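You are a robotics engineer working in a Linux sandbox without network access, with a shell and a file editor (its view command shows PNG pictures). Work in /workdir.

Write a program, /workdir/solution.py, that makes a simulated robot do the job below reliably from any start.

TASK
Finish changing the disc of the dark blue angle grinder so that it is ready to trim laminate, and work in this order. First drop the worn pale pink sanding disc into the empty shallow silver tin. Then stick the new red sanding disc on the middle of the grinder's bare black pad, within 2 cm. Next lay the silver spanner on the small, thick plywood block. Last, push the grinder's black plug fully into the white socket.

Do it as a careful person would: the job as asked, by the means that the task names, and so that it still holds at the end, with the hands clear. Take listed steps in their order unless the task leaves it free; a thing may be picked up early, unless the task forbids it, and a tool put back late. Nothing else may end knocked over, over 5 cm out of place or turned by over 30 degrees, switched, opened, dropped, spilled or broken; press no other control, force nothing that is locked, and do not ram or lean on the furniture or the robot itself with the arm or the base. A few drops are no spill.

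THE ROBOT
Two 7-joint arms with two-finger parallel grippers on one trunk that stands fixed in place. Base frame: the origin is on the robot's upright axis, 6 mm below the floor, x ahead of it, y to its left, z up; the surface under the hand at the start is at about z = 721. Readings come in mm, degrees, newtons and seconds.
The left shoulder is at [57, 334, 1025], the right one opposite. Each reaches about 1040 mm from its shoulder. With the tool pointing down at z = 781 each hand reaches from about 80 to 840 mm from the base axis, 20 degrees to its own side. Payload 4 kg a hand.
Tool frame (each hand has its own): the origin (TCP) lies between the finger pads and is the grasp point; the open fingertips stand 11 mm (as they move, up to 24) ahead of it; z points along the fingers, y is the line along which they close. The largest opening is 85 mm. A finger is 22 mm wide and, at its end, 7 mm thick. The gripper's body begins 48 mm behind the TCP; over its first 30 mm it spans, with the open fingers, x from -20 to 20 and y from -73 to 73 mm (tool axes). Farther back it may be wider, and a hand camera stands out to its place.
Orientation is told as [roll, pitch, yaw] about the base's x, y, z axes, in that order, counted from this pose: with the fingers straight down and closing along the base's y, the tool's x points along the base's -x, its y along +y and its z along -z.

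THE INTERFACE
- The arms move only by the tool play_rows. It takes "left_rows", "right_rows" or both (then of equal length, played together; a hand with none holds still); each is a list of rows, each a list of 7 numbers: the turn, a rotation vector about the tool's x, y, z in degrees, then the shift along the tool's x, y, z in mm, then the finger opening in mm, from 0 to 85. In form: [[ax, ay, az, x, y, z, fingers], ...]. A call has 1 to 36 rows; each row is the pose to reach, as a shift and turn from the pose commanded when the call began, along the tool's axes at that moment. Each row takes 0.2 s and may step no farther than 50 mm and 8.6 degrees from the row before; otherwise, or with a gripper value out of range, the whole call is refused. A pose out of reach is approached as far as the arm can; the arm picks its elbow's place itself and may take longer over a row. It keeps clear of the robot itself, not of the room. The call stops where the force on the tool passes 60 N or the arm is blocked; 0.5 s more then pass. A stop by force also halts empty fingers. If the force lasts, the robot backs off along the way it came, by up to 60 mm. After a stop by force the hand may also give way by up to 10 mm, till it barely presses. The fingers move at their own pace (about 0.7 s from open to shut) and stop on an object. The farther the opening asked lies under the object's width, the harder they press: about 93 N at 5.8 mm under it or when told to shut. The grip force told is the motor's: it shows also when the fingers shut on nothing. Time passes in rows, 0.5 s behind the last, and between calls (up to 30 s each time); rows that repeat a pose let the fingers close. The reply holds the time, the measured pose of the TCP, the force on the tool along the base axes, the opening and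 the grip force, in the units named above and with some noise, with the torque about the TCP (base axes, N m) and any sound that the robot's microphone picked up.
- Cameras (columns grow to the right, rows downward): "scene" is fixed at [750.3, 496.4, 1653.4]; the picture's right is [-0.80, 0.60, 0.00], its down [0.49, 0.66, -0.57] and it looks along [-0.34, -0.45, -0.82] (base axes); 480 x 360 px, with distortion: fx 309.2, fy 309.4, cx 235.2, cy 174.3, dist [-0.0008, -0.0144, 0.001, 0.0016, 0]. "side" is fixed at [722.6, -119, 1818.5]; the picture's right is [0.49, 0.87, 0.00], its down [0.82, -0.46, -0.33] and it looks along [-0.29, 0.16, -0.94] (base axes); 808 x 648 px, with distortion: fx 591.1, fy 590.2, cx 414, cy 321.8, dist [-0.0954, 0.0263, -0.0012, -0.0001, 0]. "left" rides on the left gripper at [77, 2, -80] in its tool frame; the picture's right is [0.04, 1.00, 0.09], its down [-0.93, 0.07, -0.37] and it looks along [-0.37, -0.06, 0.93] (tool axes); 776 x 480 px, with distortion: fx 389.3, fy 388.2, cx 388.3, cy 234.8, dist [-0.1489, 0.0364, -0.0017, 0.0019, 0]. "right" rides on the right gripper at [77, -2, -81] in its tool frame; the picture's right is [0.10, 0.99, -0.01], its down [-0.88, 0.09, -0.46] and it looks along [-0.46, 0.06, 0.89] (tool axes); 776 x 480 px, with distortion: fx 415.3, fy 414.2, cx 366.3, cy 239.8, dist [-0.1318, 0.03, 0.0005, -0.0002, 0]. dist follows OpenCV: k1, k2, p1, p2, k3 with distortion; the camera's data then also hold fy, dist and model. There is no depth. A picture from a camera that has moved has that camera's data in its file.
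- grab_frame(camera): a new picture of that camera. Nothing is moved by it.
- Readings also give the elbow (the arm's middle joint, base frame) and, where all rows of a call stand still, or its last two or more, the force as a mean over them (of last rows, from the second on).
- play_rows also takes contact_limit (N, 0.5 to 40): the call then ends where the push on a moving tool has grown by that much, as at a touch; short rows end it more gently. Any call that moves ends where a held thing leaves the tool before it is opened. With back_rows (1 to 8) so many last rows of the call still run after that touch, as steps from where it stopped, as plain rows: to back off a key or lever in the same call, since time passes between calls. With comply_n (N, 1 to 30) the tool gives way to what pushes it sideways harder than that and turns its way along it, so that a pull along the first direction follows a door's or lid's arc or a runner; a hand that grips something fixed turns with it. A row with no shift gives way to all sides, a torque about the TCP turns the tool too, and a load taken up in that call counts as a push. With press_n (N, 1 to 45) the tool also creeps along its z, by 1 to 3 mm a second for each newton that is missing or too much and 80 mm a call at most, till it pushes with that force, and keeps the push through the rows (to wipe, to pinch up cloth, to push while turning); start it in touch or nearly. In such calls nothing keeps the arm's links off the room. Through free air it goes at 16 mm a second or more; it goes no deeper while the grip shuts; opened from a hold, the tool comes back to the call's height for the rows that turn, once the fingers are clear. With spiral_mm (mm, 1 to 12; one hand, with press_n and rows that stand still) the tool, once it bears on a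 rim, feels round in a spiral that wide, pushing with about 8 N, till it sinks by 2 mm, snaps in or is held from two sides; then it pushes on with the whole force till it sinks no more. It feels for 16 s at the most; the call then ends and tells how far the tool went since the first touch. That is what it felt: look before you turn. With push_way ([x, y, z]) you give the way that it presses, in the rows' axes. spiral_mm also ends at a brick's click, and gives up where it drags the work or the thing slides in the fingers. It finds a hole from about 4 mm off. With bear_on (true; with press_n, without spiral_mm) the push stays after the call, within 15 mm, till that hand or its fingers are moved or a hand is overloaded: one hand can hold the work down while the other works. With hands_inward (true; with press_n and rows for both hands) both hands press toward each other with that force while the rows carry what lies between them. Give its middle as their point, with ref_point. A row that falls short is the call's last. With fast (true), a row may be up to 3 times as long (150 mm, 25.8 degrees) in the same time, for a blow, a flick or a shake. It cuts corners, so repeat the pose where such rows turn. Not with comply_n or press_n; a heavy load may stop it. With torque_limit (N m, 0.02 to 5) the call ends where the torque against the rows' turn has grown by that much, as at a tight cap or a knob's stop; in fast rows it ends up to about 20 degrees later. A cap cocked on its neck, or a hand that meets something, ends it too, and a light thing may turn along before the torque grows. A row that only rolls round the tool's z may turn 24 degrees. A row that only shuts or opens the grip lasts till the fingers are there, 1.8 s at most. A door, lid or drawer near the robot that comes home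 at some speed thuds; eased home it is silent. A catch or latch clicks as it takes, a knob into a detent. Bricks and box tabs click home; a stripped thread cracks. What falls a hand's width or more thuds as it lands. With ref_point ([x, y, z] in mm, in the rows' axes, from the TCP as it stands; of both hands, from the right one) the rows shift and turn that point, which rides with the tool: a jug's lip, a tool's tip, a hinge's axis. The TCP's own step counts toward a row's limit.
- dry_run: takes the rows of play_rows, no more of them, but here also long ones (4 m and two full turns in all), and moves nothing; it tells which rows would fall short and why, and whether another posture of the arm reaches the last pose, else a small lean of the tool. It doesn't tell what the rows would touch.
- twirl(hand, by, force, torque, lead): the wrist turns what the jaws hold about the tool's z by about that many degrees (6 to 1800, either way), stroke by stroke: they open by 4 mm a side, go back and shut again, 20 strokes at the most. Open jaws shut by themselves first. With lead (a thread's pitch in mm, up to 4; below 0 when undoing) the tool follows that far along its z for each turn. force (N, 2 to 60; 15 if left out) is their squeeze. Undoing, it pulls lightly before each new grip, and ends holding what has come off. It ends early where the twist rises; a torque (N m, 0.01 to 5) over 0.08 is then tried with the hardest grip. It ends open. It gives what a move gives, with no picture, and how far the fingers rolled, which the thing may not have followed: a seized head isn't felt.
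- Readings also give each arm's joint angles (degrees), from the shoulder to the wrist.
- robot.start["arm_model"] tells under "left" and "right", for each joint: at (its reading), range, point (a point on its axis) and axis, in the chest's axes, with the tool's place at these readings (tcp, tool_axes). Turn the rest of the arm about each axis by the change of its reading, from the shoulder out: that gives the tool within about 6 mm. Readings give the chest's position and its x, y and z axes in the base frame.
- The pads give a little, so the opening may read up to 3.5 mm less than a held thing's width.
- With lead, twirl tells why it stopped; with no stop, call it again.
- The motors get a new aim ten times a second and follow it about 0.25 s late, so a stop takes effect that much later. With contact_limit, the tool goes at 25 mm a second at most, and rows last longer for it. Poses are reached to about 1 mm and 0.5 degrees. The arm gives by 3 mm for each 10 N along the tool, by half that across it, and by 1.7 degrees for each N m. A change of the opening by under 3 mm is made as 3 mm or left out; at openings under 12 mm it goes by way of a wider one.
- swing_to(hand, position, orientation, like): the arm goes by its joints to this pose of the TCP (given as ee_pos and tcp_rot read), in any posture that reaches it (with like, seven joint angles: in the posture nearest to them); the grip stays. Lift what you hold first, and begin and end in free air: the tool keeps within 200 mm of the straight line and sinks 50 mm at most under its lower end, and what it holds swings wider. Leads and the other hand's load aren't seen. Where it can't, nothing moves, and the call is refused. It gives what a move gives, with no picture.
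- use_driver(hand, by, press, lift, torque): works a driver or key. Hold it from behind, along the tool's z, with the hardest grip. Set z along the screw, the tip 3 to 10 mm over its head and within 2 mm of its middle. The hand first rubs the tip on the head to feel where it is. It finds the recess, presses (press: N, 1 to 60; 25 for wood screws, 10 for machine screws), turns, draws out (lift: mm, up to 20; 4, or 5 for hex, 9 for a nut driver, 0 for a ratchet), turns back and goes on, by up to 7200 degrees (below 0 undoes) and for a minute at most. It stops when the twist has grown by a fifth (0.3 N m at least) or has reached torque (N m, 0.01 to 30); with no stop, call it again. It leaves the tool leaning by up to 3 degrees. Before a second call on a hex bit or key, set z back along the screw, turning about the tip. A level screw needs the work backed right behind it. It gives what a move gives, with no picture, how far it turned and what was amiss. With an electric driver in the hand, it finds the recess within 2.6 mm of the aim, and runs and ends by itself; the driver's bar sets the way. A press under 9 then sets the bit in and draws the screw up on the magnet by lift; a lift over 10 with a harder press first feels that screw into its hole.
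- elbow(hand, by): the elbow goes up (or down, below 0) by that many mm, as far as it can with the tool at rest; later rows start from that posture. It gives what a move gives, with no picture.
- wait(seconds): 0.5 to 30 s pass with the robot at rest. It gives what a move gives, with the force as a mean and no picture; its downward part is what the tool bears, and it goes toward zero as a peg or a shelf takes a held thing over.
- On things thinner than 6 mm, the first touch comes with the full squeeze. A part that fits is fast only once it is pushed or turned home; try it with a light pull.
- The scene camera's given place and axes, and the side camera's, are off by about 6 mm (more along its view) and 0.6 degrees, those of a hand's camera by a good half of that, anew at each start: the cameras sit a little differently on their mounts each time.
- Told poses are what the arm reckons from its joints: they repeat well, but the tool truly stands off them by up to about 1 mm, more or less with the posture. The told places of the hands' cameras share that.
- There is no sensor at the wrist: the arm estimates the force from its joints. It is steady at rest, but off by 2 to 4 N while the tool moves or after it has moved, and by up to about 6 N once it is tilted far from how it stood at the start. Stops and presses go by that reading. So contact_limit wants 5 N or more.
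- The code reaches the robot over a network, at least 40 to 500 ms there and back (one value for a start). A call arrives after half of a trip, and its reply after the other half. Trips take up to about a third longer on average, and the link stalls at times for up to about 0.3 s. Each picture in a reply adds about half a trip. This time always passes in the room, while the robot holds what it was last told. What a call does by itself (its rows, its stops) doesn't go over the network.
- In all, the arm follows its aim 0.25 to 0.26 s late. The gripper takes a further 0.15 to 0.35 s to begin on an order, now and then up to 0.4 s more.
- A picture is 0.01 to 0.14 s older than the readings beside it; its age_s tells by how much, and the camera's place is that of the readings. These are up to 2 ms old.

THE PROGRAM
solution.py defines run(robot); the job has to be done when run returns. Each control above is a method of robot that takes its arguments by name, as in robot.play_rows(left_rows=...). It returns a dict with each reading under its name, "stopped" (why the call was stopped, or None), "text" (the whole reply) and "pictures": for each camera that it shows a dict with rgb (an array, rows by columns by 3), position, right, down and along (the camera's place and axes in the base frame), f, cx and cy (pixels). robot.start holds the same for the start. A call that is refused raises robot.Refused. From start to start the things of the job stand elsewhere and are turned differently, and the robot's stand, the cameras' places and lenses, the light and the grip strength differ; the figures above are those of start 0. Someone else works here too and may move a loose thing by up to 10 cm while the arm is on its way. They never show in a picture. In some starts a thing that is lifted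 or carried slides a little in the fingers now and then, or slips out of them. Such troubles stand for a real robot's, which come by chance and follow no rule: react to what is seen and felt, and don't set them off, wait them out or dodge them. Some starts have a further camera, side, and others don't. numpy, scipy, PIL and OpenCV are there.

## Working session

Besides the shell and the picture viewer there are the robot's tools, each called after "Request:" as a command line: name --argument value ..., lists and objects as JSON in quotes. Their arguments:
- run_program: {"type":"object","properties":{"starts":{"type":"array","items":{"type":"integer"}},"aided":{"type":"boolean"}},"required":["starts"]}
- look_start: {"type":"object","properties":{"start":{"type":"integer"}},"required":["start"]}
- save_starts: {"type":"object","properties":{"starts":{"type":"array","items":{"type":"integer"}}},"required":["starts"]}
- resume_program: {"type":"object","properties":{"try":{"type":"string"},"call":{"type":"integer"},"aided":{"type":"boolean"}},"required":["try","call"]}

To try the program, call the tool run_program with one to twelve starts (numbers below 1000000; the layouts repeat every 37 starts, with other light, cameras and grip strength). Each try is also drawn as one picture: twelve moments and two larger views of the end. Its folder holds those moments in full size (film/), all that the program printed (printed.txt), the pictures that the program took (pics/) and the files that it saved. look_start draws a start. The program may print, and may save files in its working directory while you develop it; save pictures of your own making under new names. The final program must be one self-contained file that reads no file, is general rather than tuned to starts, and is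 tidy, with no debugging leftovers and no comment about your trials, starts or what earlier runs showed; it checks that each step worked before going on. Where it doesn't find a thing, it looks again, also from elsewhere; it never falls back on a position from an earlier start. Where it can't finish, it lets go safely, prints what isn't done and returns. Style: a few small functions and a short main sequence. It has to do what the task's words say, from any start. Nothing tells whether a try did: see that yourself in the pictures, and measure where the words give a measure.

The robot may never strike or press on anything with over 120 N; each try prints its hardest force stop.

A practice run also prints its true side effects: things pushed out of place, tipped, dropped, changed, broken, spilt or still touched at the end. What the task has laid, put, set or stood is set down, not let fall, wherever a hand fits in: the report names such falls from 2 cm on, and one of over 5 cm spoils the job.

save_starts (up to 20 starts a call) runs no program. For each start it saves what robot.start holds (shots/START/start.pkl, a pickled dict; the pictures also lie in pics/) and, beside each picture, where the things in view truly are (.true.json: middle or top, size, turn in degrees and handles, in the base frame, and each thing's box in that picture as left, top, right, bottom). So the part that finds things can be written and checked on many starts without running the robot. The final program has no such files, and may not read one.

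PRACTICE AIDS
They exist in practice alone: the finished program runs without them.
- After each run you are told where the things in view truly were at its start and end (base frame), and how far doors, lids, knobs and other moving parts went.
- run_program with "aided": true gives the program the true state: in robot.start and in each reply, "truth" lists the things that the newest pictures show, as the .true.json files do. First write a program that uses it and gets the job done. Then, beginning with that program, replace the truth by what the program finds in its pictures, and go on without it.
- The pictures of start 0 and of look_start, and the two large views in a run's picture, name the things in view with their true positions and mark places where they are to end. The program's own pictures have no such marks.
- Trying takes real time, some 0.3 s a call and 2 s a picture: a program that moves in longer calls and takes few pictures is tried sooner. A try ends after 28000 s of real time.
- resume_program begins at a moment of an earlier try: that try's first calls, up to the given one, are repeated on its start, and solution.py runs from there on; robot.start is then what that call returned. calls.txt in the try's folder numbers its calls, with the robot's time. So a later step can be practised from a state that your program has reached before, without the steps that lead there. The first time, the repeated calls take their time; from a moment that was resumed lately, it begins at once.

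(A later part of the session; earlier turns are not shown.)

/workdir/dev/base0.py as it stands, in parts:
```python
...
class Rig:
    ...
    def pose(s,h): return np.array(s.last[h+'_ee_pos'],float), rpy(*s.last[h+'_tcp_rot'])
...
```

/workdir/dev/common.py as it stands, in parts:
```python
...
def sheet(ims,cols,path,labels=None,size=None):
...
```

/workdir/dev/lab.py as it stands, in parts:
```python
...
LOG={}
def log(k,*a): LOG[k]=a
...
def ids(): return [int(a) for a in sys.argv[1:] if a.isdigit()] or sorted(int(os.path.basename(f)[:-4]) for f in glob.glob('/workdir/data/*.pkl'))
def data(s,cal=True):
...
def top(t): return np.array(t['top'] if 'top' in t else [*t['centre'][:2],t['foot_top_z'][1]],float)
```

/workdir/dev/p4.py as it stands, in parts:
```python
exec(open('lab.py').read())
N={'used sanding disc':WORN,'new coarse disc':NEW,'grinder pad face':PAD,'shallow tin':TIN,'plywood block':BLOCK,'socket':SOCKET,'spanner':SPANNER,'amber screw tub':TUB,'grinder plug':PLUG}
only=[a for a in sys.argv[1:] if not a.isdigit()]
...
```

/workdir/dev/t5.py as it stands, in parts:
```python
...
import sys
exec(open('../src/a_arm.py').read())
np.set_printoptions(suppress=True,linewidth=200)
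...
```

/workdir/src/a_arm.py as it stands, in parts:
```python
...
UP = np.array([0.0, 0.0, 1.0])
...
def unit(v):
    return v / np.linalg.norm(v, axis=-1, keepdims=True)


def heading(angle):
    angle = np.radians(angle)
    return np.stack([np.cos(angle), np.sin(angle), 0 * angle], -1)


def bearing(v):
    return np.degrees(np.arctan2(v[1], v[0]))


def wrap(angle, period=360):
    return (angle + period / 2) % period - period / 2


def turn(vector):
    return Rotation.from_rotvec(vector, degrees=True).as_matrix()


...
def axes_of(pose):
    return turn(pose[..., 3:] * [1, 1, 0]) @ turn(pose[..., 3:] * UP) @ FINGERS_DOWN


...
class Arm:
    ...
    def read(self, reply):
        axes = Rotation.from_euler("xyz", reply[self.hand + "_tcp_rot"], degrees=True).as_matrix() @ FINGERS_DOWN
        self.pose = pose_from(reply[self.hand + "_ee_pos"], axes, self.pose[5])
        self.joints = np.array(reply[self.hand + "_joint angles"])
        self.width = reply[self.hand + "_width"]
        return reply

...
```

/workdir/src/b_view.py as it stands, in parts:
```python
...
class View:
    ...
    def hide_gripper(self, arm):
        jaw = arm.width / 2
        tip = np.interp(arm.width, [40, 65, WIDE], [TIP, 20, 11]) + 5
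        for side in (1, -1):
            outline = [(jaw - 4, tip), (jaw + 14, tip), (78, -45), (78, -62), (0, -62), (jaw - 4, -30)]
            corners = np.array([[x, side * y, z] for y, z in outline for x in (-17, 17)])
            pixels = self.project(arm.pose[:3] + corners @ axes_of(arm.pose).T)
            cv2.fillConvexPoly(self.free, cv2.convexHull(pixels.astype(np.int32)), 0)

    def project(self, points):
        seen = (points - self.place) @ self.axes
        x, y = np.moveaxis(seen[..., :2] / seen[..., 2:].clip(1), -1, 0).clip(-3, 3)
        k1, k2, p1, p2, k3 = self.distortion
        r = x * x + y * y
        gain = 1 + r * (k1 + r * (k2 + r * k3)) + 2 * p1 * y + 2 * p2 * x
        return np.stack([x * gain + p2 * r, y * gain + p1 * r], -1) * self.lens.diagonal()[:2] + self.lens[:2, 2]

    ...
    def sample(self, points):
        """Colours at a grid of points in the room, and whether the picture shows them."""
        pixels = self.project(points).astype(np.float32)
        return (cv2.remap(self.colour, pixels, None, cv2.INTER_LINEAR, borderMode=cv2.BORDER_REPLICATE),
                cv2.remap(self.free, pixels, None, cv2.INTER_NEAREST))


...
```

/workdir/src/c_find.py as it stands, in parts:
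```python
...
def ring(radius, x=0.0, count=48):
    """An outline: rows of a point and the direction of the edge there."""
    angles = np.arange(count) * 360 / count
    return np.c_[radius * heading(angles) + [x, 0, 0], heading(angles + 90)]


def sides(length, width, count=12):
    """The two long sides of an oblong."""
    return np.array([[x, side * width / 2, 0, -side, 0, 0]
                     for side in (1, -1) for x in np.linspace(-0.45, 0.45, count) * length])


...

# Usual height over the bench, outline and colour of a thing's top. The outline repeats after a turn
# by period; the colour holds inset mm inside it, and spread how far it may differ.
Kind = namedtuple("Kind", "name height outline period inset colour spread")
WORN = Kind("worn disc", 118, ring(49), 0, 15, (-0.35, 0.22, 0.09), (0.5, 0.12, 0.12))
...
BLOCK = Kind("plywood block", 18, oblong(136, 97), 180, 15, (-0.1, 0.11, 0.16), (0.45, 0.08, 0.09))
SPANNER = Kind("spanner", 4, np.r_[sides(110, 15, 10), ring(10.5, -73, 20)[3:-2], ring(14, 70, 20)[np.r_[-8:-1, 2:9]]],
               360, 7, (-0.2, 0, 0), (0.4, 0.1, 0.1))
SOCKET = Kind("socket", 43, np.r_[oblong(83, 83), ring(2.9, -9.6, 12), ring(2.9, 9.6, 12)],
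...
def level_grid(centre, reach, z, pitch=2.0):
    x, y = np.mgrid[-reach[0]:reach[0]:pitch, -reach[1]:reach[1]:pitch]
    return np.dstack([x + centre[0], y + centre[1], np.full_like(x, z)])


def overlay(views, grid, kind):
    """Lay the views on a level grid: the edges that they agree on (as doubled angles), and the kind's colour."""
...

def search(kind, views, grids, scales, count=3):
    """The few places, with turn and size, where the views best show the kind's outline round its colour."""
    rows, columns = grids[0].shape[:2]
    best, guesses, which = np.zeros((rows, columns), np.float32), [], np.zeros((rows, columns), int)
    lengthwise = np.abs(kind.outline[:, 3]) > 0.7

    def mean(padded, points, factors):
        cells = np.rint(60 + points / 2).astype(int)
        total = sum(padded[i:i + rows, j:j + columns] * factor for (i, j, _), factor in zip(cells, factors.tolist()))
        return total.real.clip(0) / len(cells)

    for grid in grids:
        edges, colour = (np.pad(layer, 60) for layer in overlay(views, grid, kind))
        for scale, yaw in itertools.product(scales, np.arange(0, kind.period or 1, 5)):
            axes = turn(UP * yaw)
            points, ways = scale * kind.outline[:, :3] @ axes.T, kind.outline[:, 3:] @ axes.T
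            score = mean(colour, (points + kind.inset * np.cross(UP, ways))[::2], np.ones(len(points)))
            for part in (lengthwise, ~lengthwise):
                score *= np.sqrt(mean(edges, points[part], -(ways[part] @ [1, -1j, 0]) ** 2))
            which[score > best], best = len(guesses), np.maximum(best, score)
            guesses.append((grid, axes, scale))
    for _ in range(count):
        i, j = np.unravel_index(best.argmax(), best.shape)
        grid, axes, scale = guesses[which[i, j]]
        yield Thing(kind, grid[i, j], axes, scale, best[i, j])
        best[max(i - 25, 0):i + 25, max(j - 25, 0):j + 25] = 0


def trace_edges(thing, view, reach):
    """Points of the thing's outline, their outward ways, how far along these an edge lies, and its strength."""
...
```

```bash
cd /workdir/dev; cat > p7.py <<'E'
exec(open('lab.py').read())
for s in ids():
    sv,V,T,z=data(s); c=top(T['spanner']); t0=time.time()
    R=list(search(SPANNER,sv,[level_grid((600,-30),(330,600),z+3)],[.92,.98,1.04,1.1],12)); t1=time.time(); o=[]
    for i,r in enumerate(R):
        f=max((fit(r._replace(axes=r.axes@turn(UP*a),scale=k),sv,[20,20,1.5,0,0,10,.1],(8,6,4,3,2,1)) for a in(0,180) for k in (r.scale,)),key=lambda f:f.support)
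        o.append((i,r.support,f.support,np.linalg.norm((f.place-c)[:2])))
    o=np.array(o); g=o[:,3]<20
    print(s,o[g][:2].ravel(),'| false',o[~g][o[~g][:,2].argmax()],'%.1f %.1f'%(t1-t0,time.time()-t1))
E
python3 p7.py
```

```text
0 [ 3.    0.2   0.43 14.27] | false [  0.     0.23   0.47 454.63] 3.9 0.4
2 [0.   0.25 0.76 1.02] | false [ 10.     0.18   0.52 412.43] 3.0 0.4
3 [1.   0.23 0.55 9.78] | false [  5.     0.19   0.42 442.95] 2.8 0.5
5 [0.   0.27 0.63 1.37] | false [  9.     0.18   0.51 685.67] 3.1 0.6
9 [1.   0.29 0.77 0.5 ] | false [  2.     0.27   0.52 351.65] 3.1 0.5
11 [0.   0.3  0.74 1.17] | false [  7.     0.21   0.44 651.44] 6.9 1.9
14 [ 1.    0.21  0.58 12.54] | false [  9.     0.18   0.45 390.83] 5.4 1.3
16 [0.   0.27 0.75 1.09] | false [  8.     0.19   0.44 538.18] 4.5 1.1
22 [] | false [  3.     0.21   0.38 404.65] 4.3 1.4
23 [1.   0.26 0.69 1.98] | false [  3.     0.21   0.59 348.82] 5.0 1.2
25 [3.   0.21 0.77 9.1 ] | false [  8.     0.19   0.5  318.75] 5.0 0.5
30 [ 2.    0.23  0.52 13.74] | false [  3.     0.21   0.44 563.15] 3.4 0.9
33 [0.   0.21 0.73 1.04] | false [  7.     0.16   0.47 118.71] 3.5 0.6
34 [0.   0.26 0.77 1.57] | false [ 11.     0.16   0.49 515.84] 4.4 0.7
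36 [8.   0.19 0.76 0.2 ] | false [  2.     0.2    0.47 390.17] 5.6 0.9
```

```bash
cd /workdir/src; python3 - <<'E'
s=open('c_find.py').read()
i=s.index('def search'); j=s.index('    for _ in range(count)')
s=s[:i]+'''def search(kind, views, grids, scales, count=3):
    """The few places, with turn and size, where the views best show the kind's outline round its colour."""
    rows, columns = grids[0].shape[:2]
    best, guesses, which = np.zeros((rows, columns), np.float32), [], np.zeros((rows, columns), int)

    def under(padded, points):
        return (padded[i:i + rows, j:j + columns] for i, j, _ in np.rint(70 + points / 2).astype(int))

    def agreement(outline):
        ways = (outline[:, 3:] @ axes.T @ [1, -1j, 0]).tolist()
        return ((layer * -way ** 2).real for layer, way in zip(under(edges, scale * outline[:, :3] @ axes.T), ways))

    inside = kind.outline[::2, :3] + kind.inset * np.cross(UP, kind.outline[::2, 3:])
    for grid in grids:
        edges, colour = (np.pad(layer, 70) for layer in overlay(views, grid, kind))
        for scale, yaw in itertools.product(scales, np.arange(0, kind.period or 1, 5)):
            axes = turn(UP * yaw)
            score = sum(agreement(kind.outline)) / len(kind.outline)
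            score *= sum(under(colour, scale * inside @ axes.T)) / len(inside)
            if kind.beyond is not None:
                score *= (1 - functools.reduce(np.maximum, agreement(kind.beyond), 0.2)) / 0.8
            which[score > best], best = len(guesses), np.maximum(best, score)
            guesses.append((grid, axes, scale))
'''+s[j:]
s=s.replace('period inset colour spread")','period inset colour spread beyond", defaults=[None])')
s=s.replace("(-0.2, 0, 0), (0.4, 0.1, 0.1))","(-0.2, 0, 0), (0.45, 0.1, 0.1), spokes(72, 34))")
s=s.replace("np.r_[sides(110, 15, 10), ring(10.5, -73, 20)[3:-2], ring(14, 70, 20)[np.r_[-8:-1, 2:9]]]","np.r_[sides(120, 15, 14), ring(10.5, -73, 14)[2:-1], ring(14, 70, 16)[np.r_[-6:-1, 2:7]]]")
s=s.replace('''

# Usual height''','''

def spokes(x, radius):
    """Edges that would run on from both ends of a long thing."""
    ways = heading(np.arange(-90, 91, 12))
    return np.r_[np.c_[radius * ways + [x, 0, 0], ways], np.c_[-radius * ways - [x, 0, 0], ways]]


# Usual height''')
open('c_find.py','w').write(s)
s=open('a_arm.py').read()
open('a_arm.py','w').write("import functools\n"+s)
E
cd ../dev; sed -i 's/o\[~g\]\[o\[~g\]\[:,2\].argmax()\]/o[~g][(o[~g][:,2]*o[~g][:,1]).argmax()]/; s/,12)); t1/,4)); t1/' p7.py; python3 p7.py
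```

```text
0 [1.   0.24 0.72 1.67] | false [  0.     0.26   0.51 434.75] 7.6 0.2
2 [2.   0.28 0.78 1.11] | false [  0.     0.31   0.61 388.71] 7.8 0.2
3 [ 0.    0.33  0.69 16.61] | false [  1.     0.27   0.68 402.42] 5.4 0.2
5 [0.   0.33 0.66 1.12] | false [  1.     0.25   0.43 801.27] 6.5 0.2
9 [0.   0.34 0.79 0.74] | false [  3.     0.27   0.5  255.73] 5.8 0.2
11 [0.   0.38 0.75 1.84] | false [  1.     0.31   0.47 702.23] 10.4 0.4
14 [0.   0.25 0.69 1.32] | false [  2.     0.24   0.53 705.54] 9.9 0.2
16 [0.   0.35 0.75 0.98] | false [  1.     0.32   0.61 331.79] 16.6 0.4
22 [] | false [  2.     0.25   0.54 355.26] 9.0 0.2
23 [0.   0.34 0.73 2.53] | false [  1.     0.28   0.51 434.6 ] 10.1 0.4
25 [1.   0.31 0.8  8.55] | false [  0.     0.32   0.47 466.37] 7.2 0.2
30 [ 0.    0.29  0.83 13.6 ] | false [  1.     0.28   0.4  631.36] 6.1 0.2
33 [0.   0.28 0.73 6.47] | false [  2.     0.25   0.42 419.31] 7.4 0.1
34 [0.   0.33 0.79 2.54] | false [  2.     0.23   0.52 534.03] 7.8 0.3
36 [0.   0.29 0.81 0.47] | false [  3.     0.22   0.5  461.54] 5.7 0.2
```

```bash
cd /workdir/dev; cat > p8.py <<'E'
exec(open('lab.py').read())
ims=[]
for s in (2,22):
    sv,V,T,z=data(s); g=level_grid((600,-30),(330,600),z+3); e,c=overlay(sv,g,SPANNER)
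    im=cv2.cvtColor(np.dstack([(np.angle(e)%(2*np.pi))*90/np.pi,np.full(e.shape,255),np.abs(e)*255]).astype(np.uint8),cv2.COLOR_HSV2RGB); c=np.dstack([(c*255).astype(np.uint8)]*3)
    for r in search(SPANNER,sv,[g],[.92,.98,1.04,1.1],3):
        for o,col in((SPANNER.outline,(255,255,255)),(SPANNER.beyond,(255,255,0))):
            for p in (r.place+r.scale*o[:,:3]@r.axes.T-g[0,0])/2: cv2.circle(im,(int(p[1]),int(p[0])),0,col,-1); cv2.circle(c,(int(p[1]),int(p[0])),0,(255,0,0),-1)
    ims+=[im,c]
sheet(ims,2,'/tmp/a.png',None,(900,495))
E
python3 p8.py
```

```text
(no output)
```

View /tmp/a.png

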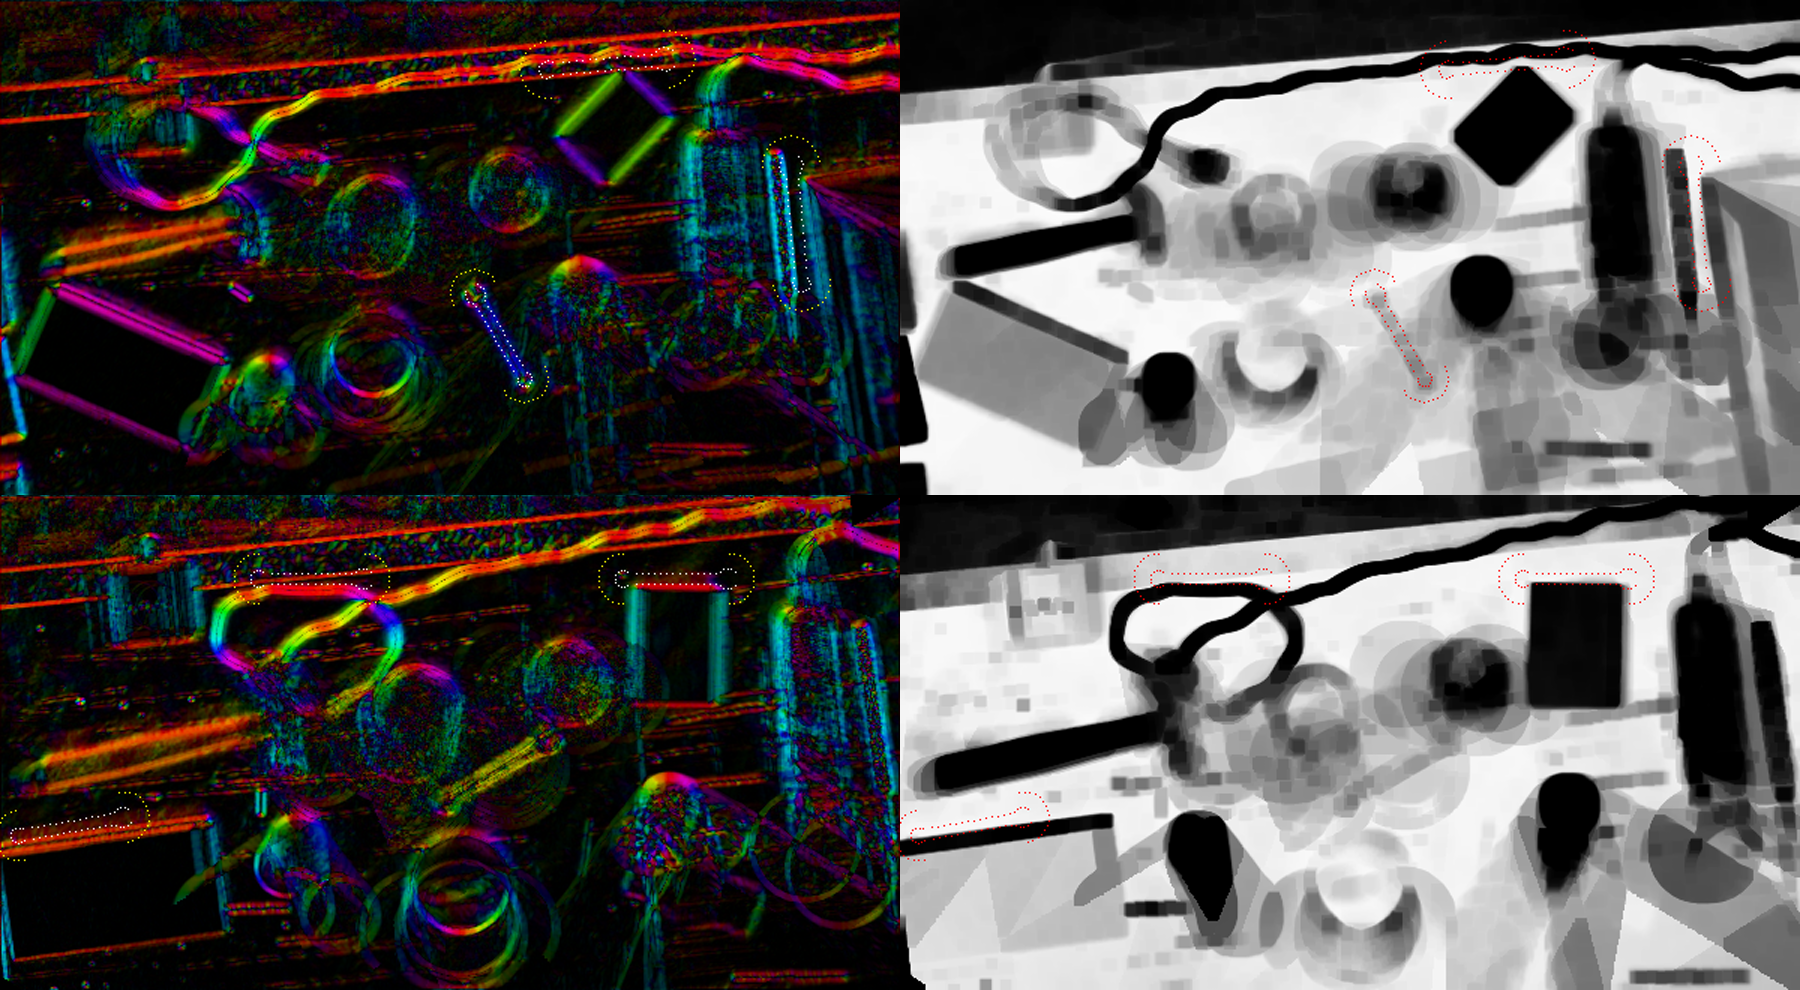

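```bash
cd /workdir/src; python3 - <<'E'
s=open('c_find.py').read()
s=s.replace("score *= sum(under(colour, scale * inside @ axes.T)) / len(inside)","score *= np.exp(sum(under(colour, scale * inside @ axes.T)) / len(inside))")
s=s.replace("        for scale, yaw in itertools","        colour = np.log(colour + 0.03)\n        for scale, yaw in itertools")
s=s.replace("360, 7, (-0.2, 0, 0), (0.45, 0.1, 0.1)","360, -5, (-0.15, 0, 0), (0.55, 0.1, 0.12)")
open('c_find.py','w').write(s)
s=open('b_view.py').read()
s=s.replace('''            pixels = self.project(arm.pose[:3] + corners @ axes_of(arm.pose).T)
            cv2.fillConvexPoly(self.free, cv2.convexHull(pixels.astype(np.int32)), 0)
''','''            self.hide(arm.pose[:3] + corners @ axes_of(arm.pose).T)

    def hide(self, corners):
        cv2.fillConvexPoly(self.free, cv2.convexHull(self.project(corners).astype(np.int32)), 0)

    def without(self, posts):
        """The view with what lies behind these upright cylinders left out."""
        view = copy.copy(self)
        view.free = self.free.copy()
        for x, y, foot, top, radius in posts:
            rim = radius * heading(np.arange(0, 360, 20)) + [x, y, 0]
            view.hide(np.r_[rim + foot * UP, rim + top * UP])
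        return view
''')
open('b_view.py','w').write(s)
s=open('a_arm.py').read()
open('a_arm.py','w').write("import copy\n"+s)
E
cd ../dev; cat >> lab.py <<'E'
def posts(T,z,skip=()):
    P=[]
    for n in ('used sanding disc','new coarse disc','shallow tin','wood stain tin','small wax polish tin','cut-off glue bottle'):
        if n in T and n not in skip: t=T[n]; P.append([*t['centre'][:2],t['foot_top_z'][0],t['foot_top_z'][1],t['size'][0]/2+3])
    return P
E
sed -i "s/; t0=time.time()$/; sv=[v.without(posts(T,z)) for v in sv]; t0=time.time()/; s/np.linalg.norm((f.place-c)\[:2\])))/np.linalg.norm((f.place-c)[:2]),(f.place-c)@f.axes[:,1]))/" p7.py; python3 p7.py
```

```text
0 [ 0.    0.47  0.72  1.55 -1.55] | false [  1.     0.21   0.56 552.26 -68.85] 5.6 0.3
2 [ 0.    0.48  0.75  1.3  -0.31] | false [  1.     0.32   0.79 400.95 389.31] 6.6 0.2
3 [0.   0.43 0.64 3.92 2.41] | false [   1.      0.21    0.42  589.5  -160.24] 6.1 0.2
5 [0.   0.51 0.66 1.32 1.32] | false [   2.      0.23    0.51  668.   -268.64] 7.2 0.8
9 [ 0.    0.37  0.74  3.1  -0.8 ] | false [  3.     0.23   0.39 272.91 272.89] 7.2 0.6
11 [ 0.    0.51  0.76  1.27 -1.26] | false [  2.     0.24   0.51 540.6  151.03] 8.0 0.4
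14 [ 0.    0.45  0.7   1.46 -1.39] | false [   1.      0.24    0.7   382.93 -364.61] 14.0 0.7
16 [0.   0.55 0.73 1.1  0.12] | false [ 1.    0.22  0.53 42.48  0.18] 10.6 0.2
22 [ 0.    0.43  0.71 13.69  0.27] | false [  1.     0.23   0.44 587.54 -15.51] 11.0 0.3
23 [0.   0.47 0.71 2.71 0.2 ] | false [  1.     0.24   0.5  512.52 -17.59] 8.6 0.1
25 [ 0.    0.51  0.79  8.95 -0.92] | false [  1.     0.32   0.59 441.57  18.99] 12.9 0.2
30 [ 0.    0.47  0.77  2.55 -0.6 ] | false [   1.      0.23    0.33  373.51 -373.51] 5.5 0.4
33 [ 0.    0.45  0.7   1.46 -0.78] | false [  1.     0.27   0.7  405.52 402.51] 5.5 0.2
34 [0.   0.49 0.8  2.62 0.32] | false [  1.     0.22   0.48 506.69 296.3 ] 11.1 0.3
36 [ 0.    0.5   0.77  0.47 -0.14] | false [  2.     0.22   0.62 479.48  26.45] 9.3 0.5
```

```bash
cd /workdir/src; cat > d_plug.py <<'E'


PLUG_HALF, PLUG_ROUND, RELIEF = np.array([17, 19, 11.5]), 4.0, np.array([4.7, 0.0])


def plug_silhouette(eye):
    """The outline of the plug's rounded body and of its cord sleeve, seen from a point in its own
    axes: x along the row of pins, y away from the cord, z away from the pins."""
    core, rows = PLUG_HALF - PLUG_ROUND, []
    for way in np.r_[np.eye(3), -np.eye(3)]:
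        outward, across = unit(np.cross(way, eye)), 1 - np.abs(way)
        rims = np.array(list(itertools.product((-1, 1), repeat=3))) * core * across + PLUG_ROUND * outward
        rim = rims[(rims @ outward / ((eye - rims) @ unit(eye * across)).clip(1)).argmax()]
        rows += [np.r_[rim + t * way * core, way] for t in np.linspace(-1, 1, 4 if way[2] else 7)]
        if way[1]:
            rows += [np.r_[RELIEF[0] * outward - [0, y, RELIEF[1]], way] for y in (23, 25, 27, 29, 31)]
    return np.array(rows)


PLUG_BODY = PLUG._replace(outline=plug_silhouette)


def fit_plug(place, views, scale):
    guesses = (Thing(PLUG_BODY, place, turn(UP * yaw) @ turn([pitch, 0, 0]), scale)
               for yaw in range(0, 360, 30) for pitch in (-75, -40, 0, 35))
    fits = sorted((fit(guess, views, [15, 15, 15, 30, 30, 30, 0.01], (9, 7, 5, 3, 2)) for guess in guesses),
                  key=lambda thing: -thing.support)
    log("fits", fits)
    return fit(fits[0], views, [15, 15, 15, 30, 30, 30, 0.03], (2, 1))
E
cd ../dev; cat >> lab.py <<'E'
def draw(v,f,half=55,out=240,rgb=None):
    u,w=v.project(f.place); h=half*v.lens[0,0]/((f.place-v.place)@v.axes[:,2]); k=out/(2*h)
    im=cv2.warpAffine(v.rgb,np.array([[k,0,out/2-k*u],[0,k,out/2-k*w]]),(out,out),flags=cv2.INTER_CUBIC)
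    P,_,off,st=trace_edges(f,v,1)
    for p,o,a in zip((v.project(P)-[u,w])*k+out/2,off,st): cv2.circle(im,(int(p[0]+.5),int(p[1]+.5)),1,(0,255,0) if a>.5 and abs(o)<1.2 else (255,0,0),-1)
    return im
E
cat > p9.py <<'E'
exec(open('lab.py').read())
ims=[];L=[]
for s in ids():
    sv,V,T,z=data(s); W=[v.without(posts(T,z)) for v in V if v.tag=='grinder plug']; t=W[-1].truth['grinder plug']; t0=time.time()
    c=np.array(t['centre']); f=fit_plug(np.array([c[0]+3,c[1]-3,z+28]),W,t['size'][1]/38); F=LOG['fits'][0]
    A=f.axes*([1,1,1] if f.axes[2,2]>0 else [-1,1,-1]); same=[g.axes[:,1]@f.axes[:,1]>.98 and abs(g.axes[:,0]@f.axes[:,0])>.98 for g in F]
    print(s,f.place-9*f.scale*A[:,2]-c,'yaw %.0f tilt %.0f/%d roll %.0f pitch %.0f sc %.3f sup %.2f rival %.2f n %d t %.1f'%(wrap(bearing(A[:,0])-t['yaw']),np.degrees(np.arccos(A[2,2])),t['tilt'],np.degrees(np.arcsin(A[2,0])),np.degrees(np.arcsin(A[2,1])),f.scale*38/t['size'][1],f.support,F[same.index(False)].support,sum(same),time.time()-t0))
    ims+=[draw(v,f) for v in W]; L+=[s]*len(W)
sheet(ims,8,'/tmp/a.png',L)
E
python3 p9.py
```

```text
0 [ 0.15 -0.11  1.32] yaw 2 tilt 19/14 roll 6 pitch -18 sc 0.962 sup 0.72 rival 0.44 n 2 t 2.7
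2 [-2.46  0.42  2.18] yaw 1 tilt 12/4 roll -12 pitch 1 sc 0.967 sup 0.76 rival 0.51 n 2 t 3.6
3 [-0.63 -2.09  3.86] yaw 0 tilt 13/1 roll -13 pitch -2 sc 0.976 sup 0.63 rival 0.48 n 1 t 2.8
5 [ 2.13  3.02 -0.29] yaw -5 tilt 23/15 roll 19 pitch 13 sc 0.987 sup 0.46 rival 0.41 n 1 t 1.0
9 [-2.54 -0.34  0.97] yaw 1 tilt 16/1 roll 16 pitch -2 sc 0.982 sup 0.63 rival 0.46 n 1 t 2.3
11 [-0.36 -0.79 -0.27] yaw 0 tilt 50/45 roll -1 pitch -50 sc 0.980 sup 0.63 rival 0.47 n 2 t 1.1
14 [ 0.3  -1.39  3.58] yaw -0 tilt 4/0 roll 1 pitch -4 sc 0.964 sup 0.66 rival 0.46 n 1 t 1.8
16 [-0.17 -1.48 -1.86] yaw -1 tilt 27/33 roll 3 pitch 27 sc 0.986 sup 0.66 rival 0.50 n 2 t 1.1
22 [-1.06 -2.36 -0.85] yaw -5 tilt 5/3 roll -5 pitch 1 sc 0.979 sup 0.56 rival 0.48 n 1 t 2.0
23 [-1.58 -6.15  3.22] yaw -23 tilt 19/49 roll -2 pitch -19 sc 0.991 sup 0.50 rival 0.45 n 1 t 1.3
25 [-0.58  0.97 -0.39] yaw 0 tilt 10/5 roll -0 pitch -10 sc 0.961 sup 0.77 rival 0.46 n 2 t 1.1
30 [-0.25 -0.01  1.4 ] yaw -1 tilt 48/45 roll -0 pitch -48 sc 0.963 sup 0.81 rival 0.54 n 3 t 1.4
33 [-8.38  0.86 -6.35] yaw 2 tilt 59/83 roll -1 pitch -59 sc 0.994 sup 0.42 rival 0.34 n 1 t 1.4
34 [-0.83 -0.12 -5.78] yaw -5 tilt 30/41 roll -25 pitch 15 sc 0.990 sup 0.60 rival 0.54 n 2 t 1.6
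36 [-0.22  0.71 -1.73] yaw -0 tilt 5/8 roll -0 pitch 5 sc 0.959 sup 0.87 rival 0.47 n 2 t 1.5
```

View /tmp/a.png

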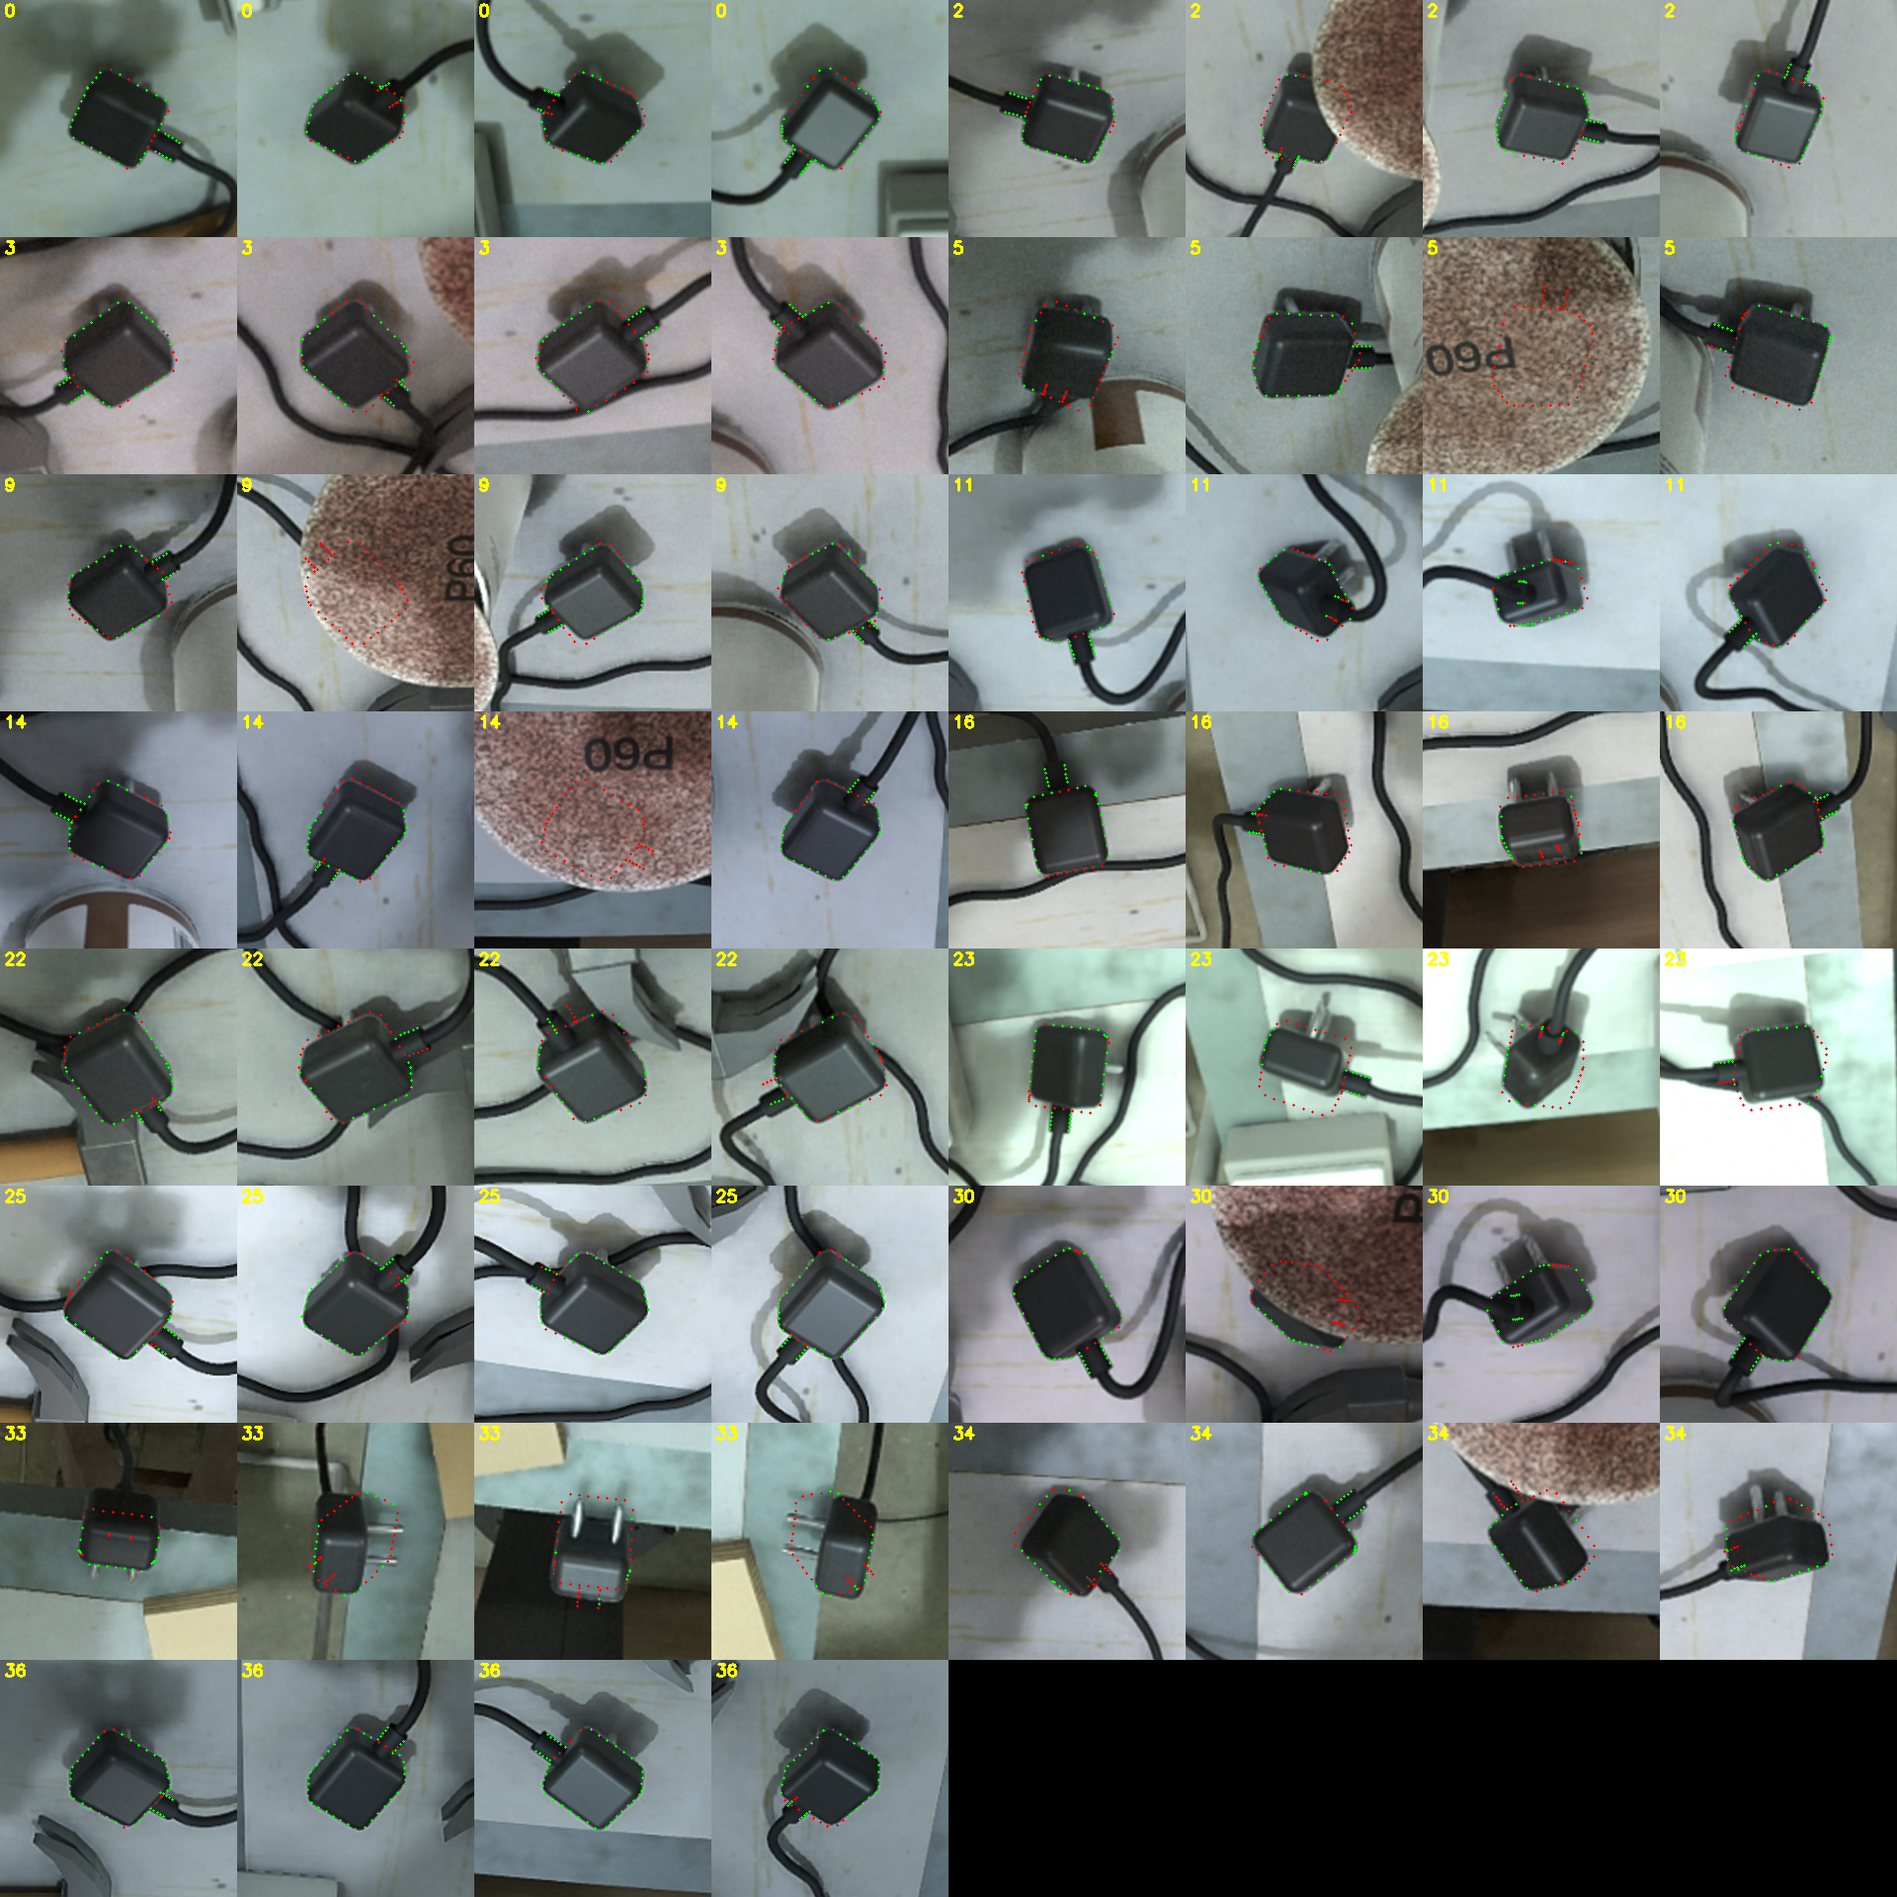

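```bash
cd /workdir/dev; cat > p10.py <<'E'
exec(open('lab.py').read())
D=[]; PLUG_HALF[2]=9.5
for s in (0,2,3,9,11,14,16,25,30,36):
    sv,V,T,z=data(s); W=[v.without(posts(T,z)) for v in V if v.tag=='grinder plug']; t=W[-1].truth['grinder plug']
    c=np.array(t['centre']); D.append((W,fit_plug(np.array([c[0],c[1],z+30]),W,t['size'][1]/38),t))
def cost(x):
    global PLUG_ROUND
    PLUG_HALF[0],PLUG_HALF[2],PLUG_ROUND,RELIEF[0],RELIEF[1]=x; c=0
    for i,(W,f,t) in enumerate(D):
        f=fit(f,W,[15,15,15,30,30,30,.05],(2,1,1))
        for v in W: _,_,o,st=trace_edges(f,v,1); c+=(st*np.exp(-o**2/1.)).mean()
    return -c/40
x=np.array([17,9.5,4,4.7,0]); r=optimize.minimize(cost,x,method='Nelder-Mead',options=dict(maxfev=150,initial_simplex=np.r_[[x],x+np.eye(5)*.7]))
print(r.x,r.fun,cost(x)); cost(r.x)
for W,f,t in D:
    f=fit(f,W,[15,15,15,30,30,30,.05],(2,1,1)); print((f.place-t['centre'])@f.axes/f.scale,np.degrees(np.arccos(f.axes[2,2])).round(),t['tilt'],round(f.scale*38/t['size'][1],3),f.support.round(2))
E
python3 p10.py
```

```text
[17.04 11.03  5.06  4.94 -2.09] -0.6752592046779917 -0.5716038453489374
[-0.74  0.28 10.37] 15.0 14 0.968 0.84
[-0.33  0.21 11.03] 5.0 4 0.963 0.85
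[ 0.19 -0.46 12.2 ] 1.0 1 0.97 0.85
[-0.06 -0.6   9.77] 2.0 1 0.967 0.86
[ 0.18 -0.08 10.19] 45.0 45 0.95 0.89
[ 0.91 -0.28 13.28] 1.0 0 0.968 0.83
[ 0.72 -0.37  8.44] 34.0 33 0.978 0.84
[0.81 0.23 8.91] 5.0 5 0.97 0.88
[ 0.23 -0.42 10.05] 45.0 45 0.97 0.88
[ 0.49 -0.03  7.11] 8.0 8 0.975 0.9
```

```bash
cd /workdir/src; cat > d_plug.py <<'E'


def plug_silhouette(eye):
    """The outline of the plug's rounded body and of its cord sleeve, seen from a point in its own
    axes: x along the row of pins, y away from the cord, z away from the pins."""
    core, rounding = np.array([11.7, 13.6, 5.8]), 4.9
    ways = np.r_[np.eye(3), -np.eye(3)]
    outward, across = unit(np.cross(ways, eye)), 1 - np.abs(ways)
    rims = np.array(list(itertools.product((-1, 1), repeat=3)))[:, None] * core * across + rounding * outward
    spread = (rims * outward).sum(2) / ((eye - rims) * unit(eye * across)).sum(2).clip(1)
    rims = rims[spread.argmax(0), range(6)]
    edge = np.repeat(range(6), [7, 7, 4] * 2)
    along = np.concatenate([np.linspace(-1, 1, count) for count in [7, 7, 4] * 2])[:, None]
    side = np.repeat([1, 4], 5)
    sleeve = 4.8 * outward[side] + [[0, -y, 2] for y in (23, 25, 27, 29, 31) * 2]
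    return np.c_[np.r_[rims[edge] + along * ways[edge] * core, sleeve], ways[np.r_[edge, side]]]


PLUG_BODY = PLUG._replace(outline=plug_silhouette)


def best_fits(guesses, views, slack, reaches):
    return sorted((fit(guess, views, slack, reaches) for guess in guesses), key=lambda thing: -thing.support)


def fit_plug(place, views, scale):
    """The plug's whole pose, whichever way it lies."""
    views = [view for view in views if view.sample(place[None, None])[1].all()] or views
    slack = [15, 15, 15, 30, 30, 30, 0.01]
    tilts = [[0, 0, 0], [40, 0, 0], [-40, 0, 0], [0, 40, 0], [0, -40, 0], [85, 0, 0], [0, 85, 0]]
    plugs = best_fits((Thing(PLUG_BODY, place, turn(UP * yaw) @ turn(tilt), scale)
                       for yaw in range(0, 360, 30) for tilt in tilts), views, slack, (10, 7, 4, 2))
    plugs = best_fits((plug._replace(axes=plug.axes @ swap) for plug in plugs[:3]
                       for swap in Rotation.create_group("O").as_matrix()), views, slack, (5, 3, 2, 1))
    log("fits", plugs)
    return fit(plugs[0], views, slack[:6] + [0.04], (2, 1))
E
cd ../dev; sed -i 's/; A=f.axes.*else \[-1,1,-1\]);/;/; s/    A=f.axes\*(\[1,1,1\] if f.axes\[2,2\]>0 else \[-1,1,-1\]);/    A=f.axes;/; s/abs(g.axes\[:,0\]@f.axes\[:,0\])>.98/g.axes[:,0]@f.axes[:,0]>.95/; s/f.axes\[:,1\]>.98/f.axes[:,1]>.95/; s/-9\*f.scale/-9.5*f.scale/' p9.py; python3 p9.py
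cat > p11.py <<'E'
exec(open('lab.py').read())
for s in ids():
    sv,V,T,z=data(s); t=T['grinder plug']; c=np.array(t['centre']); sv=[v.without(posts(T,z)) for v in sv]; o=[]; t0=time.time()
    for r in search(PLUG,sv,[level_grid((580,-200),(330,450),z+28)],[.9,1,1.1,1.2],3):
        f=fit_plug(r.place,sv,t['size'][1]/38); o.append('%.2f %.2f d%.0f tilt %.0f |'%(r.support,f.support,np.linalg.norm(f.place-9.5*f.axes[:,2]-c),np.degrees(np.arccos(f.axes[2,2]))))
    print(s,t['tilt'],*o,round(time.time()-t0))
E
python3 p11.py
```

```text
0 [ 0.3  -0.74  0.49] yaw -0 tilt 14/14 roll 1 pitch -14 sc 0.994 sup 0.86 rival 0.75 n 3 t 3.0
2 [-0.27  0.22  1.22] yaw 0 tilt 5/4 roll 1 pitch 5 sc 0.988 sup 0.84 rival 0.83 n 3 t 1.7
3 [ 0.56 -0.26  2.59] yaw 0 tilt 1/1 roll -0 pitch 1 sc 0.996 sup 0.87 rival 0.77 n 3 t 4.6
5 [-0.33  0.38 -1.41] yaw -0 tilt 16/15 roll 2 pitch 16 sc 0.977 sup 0.74 rival 0.64 n 3 t 2.3
9 [-0.35  0.44  0.04] yaw -0 tilt 2/1 roll -0 pitch 2 sc 0.993 sup 0.86 rival 0.84 n 3 t 3.1
11 [-0.28  0.04  0.4 ] yaw -0 tilt 45/45 roll 0 pitch -45 sc 0.976 sup 0.89 rival 0.78 n 3 t 2.8
14 [ 0.54 -0.68  3.52] yaw -1 tilt 1/0 roll 0 pitch 1 sc 0.995 sup 0.84 rival 0.81 n 3 t 1.6
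16 [ 0.44 -0.59 -1.19] yaw 0 tilt 34/33 roll 1 pitch 34 sc 1.003 sup 0.84 rival 0.74 n 3 t 2.3
22 [-0.68 -1.34  0.09] yaw -0 tilt 2/3 roll -1 pitch -2 sc 0.991 sup 0.82 rival 0.77 n 3 t 4.2
23 [-0.48  1.04  2.42] yaw 0 tilt 49/49 roll 41 pitch -22 sc 0.983 sup 0.87 rival 0.73 n 3 t 3.8
25 [-0.82  0.34 -0.89] yaw 0 tilt 5/5 roll -0 pitch -5 sc 0.996 sup 0.88 rival 0.83 n 3 t 1.6
30 [-0.07  0.12  0.63] yaw -0 tilt 44/45 roll -0 pitch -44 sc 0.996 sup 0.90 rival 0.78 n 3 t 1.1
33 [ 4.01 -1.35  2.21] yaw 179 tilt 101/83 roll 0 pitch -79 sc 0.999 sup 0.56 rival 0.57 n 2 t 1.5
34 [ 0.44  0.24 -1.38] yaw 0 tilt 41/41 roll -36 pitch 18 sc 0.980 sup 0.92 rival 0.86 n 3 t 2.4
36 [-0.53 -0.07 -2.57] yaw -0 tilt 9/8 roll -1 pitch 9 sc 1.001 sup 0.90 rival 0.88 n 3 t 1.8
0 14 0.59 0.94 d19 tilt 161 | 0.10 0.30 d157 tilt 176 | 0.07 0.35 d566 tilt 8 | 9
2 4 0.27 0.93 d19 tilt 179 | 0.05 0.36 d350 tilt 101 | 0.04 0.42 d281 tilt 100 | 8
3 1 0.28 0.92 d4 tilt 4 | 0.06 0.39 d89 tilt 146 | 0.05 0.22 d321 tilt 89 | 7
5 15 0.34 0.84 d19 tilt 172 | 0.07 0.45 d211 tilt 88 | 0.05 0.26 d191 tilt 145 | 7
9 1 0.28 0.90 d20 tilt 176 | 0.07 0.48 d105 tilt 41 | 0.04 0.30 d360 tilt 57 | 7
11 45 0.48 0.85 d19 tilt 131 | 0.08 0.61 d143 tilt 106 | 0.07 0.46 d473 tilt 58 | 7
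14 0 0.23 0.93 d4 tilt 3 | 0.08 0.33 d212 tilt 160 | 0.07 0.32 d289 tilt 100 | 9
16 33 0.48 0.95 d2 tilt 33 | 0.07 0.50 d180 tilt 85 | 0.06 0.48 d474 tilt 97 | 11
22 3 0.16 0.78 d2 tilt 6 | 0.08 0.34 d61 tilt 44 | 0.08 0.32 d365 tilt 94 | 8
23 49 0.29 0.94 d2 tilt 50 | 0.12 0.25 d334 tilt 88 | 0.06 0.22 d414 tilt 84 | 4
25 5 0.24 0.86 d1 tilt 5 | 0.10 0.51 d100 tilt 69 | 0.10 0.19 d685 tilt 110 | 6
30 45 0.29 0.95 d21 tilt 130 | 0.14 0.55 d79 tilt 150 | 0.09 0.45 d223 tilt 135 | 6
33 83 0.07 0.86 d1 tilt 80 | 0.06 0.55 d312 tilt 130 | 0.06 0.19 d528 tilt 134 | 5
34 41 0.50 0.98 d2 tilt 42 | 0.11 0.47 d523 tilt 143 | 0.06 0.54 d213 tilt 137 | 5
36 8 0.29 0.92 d3 tilt 10 | 0.09 0.31 d182 tilt 94 | 0.06 0.29 d277 tilt 89 | 4
```

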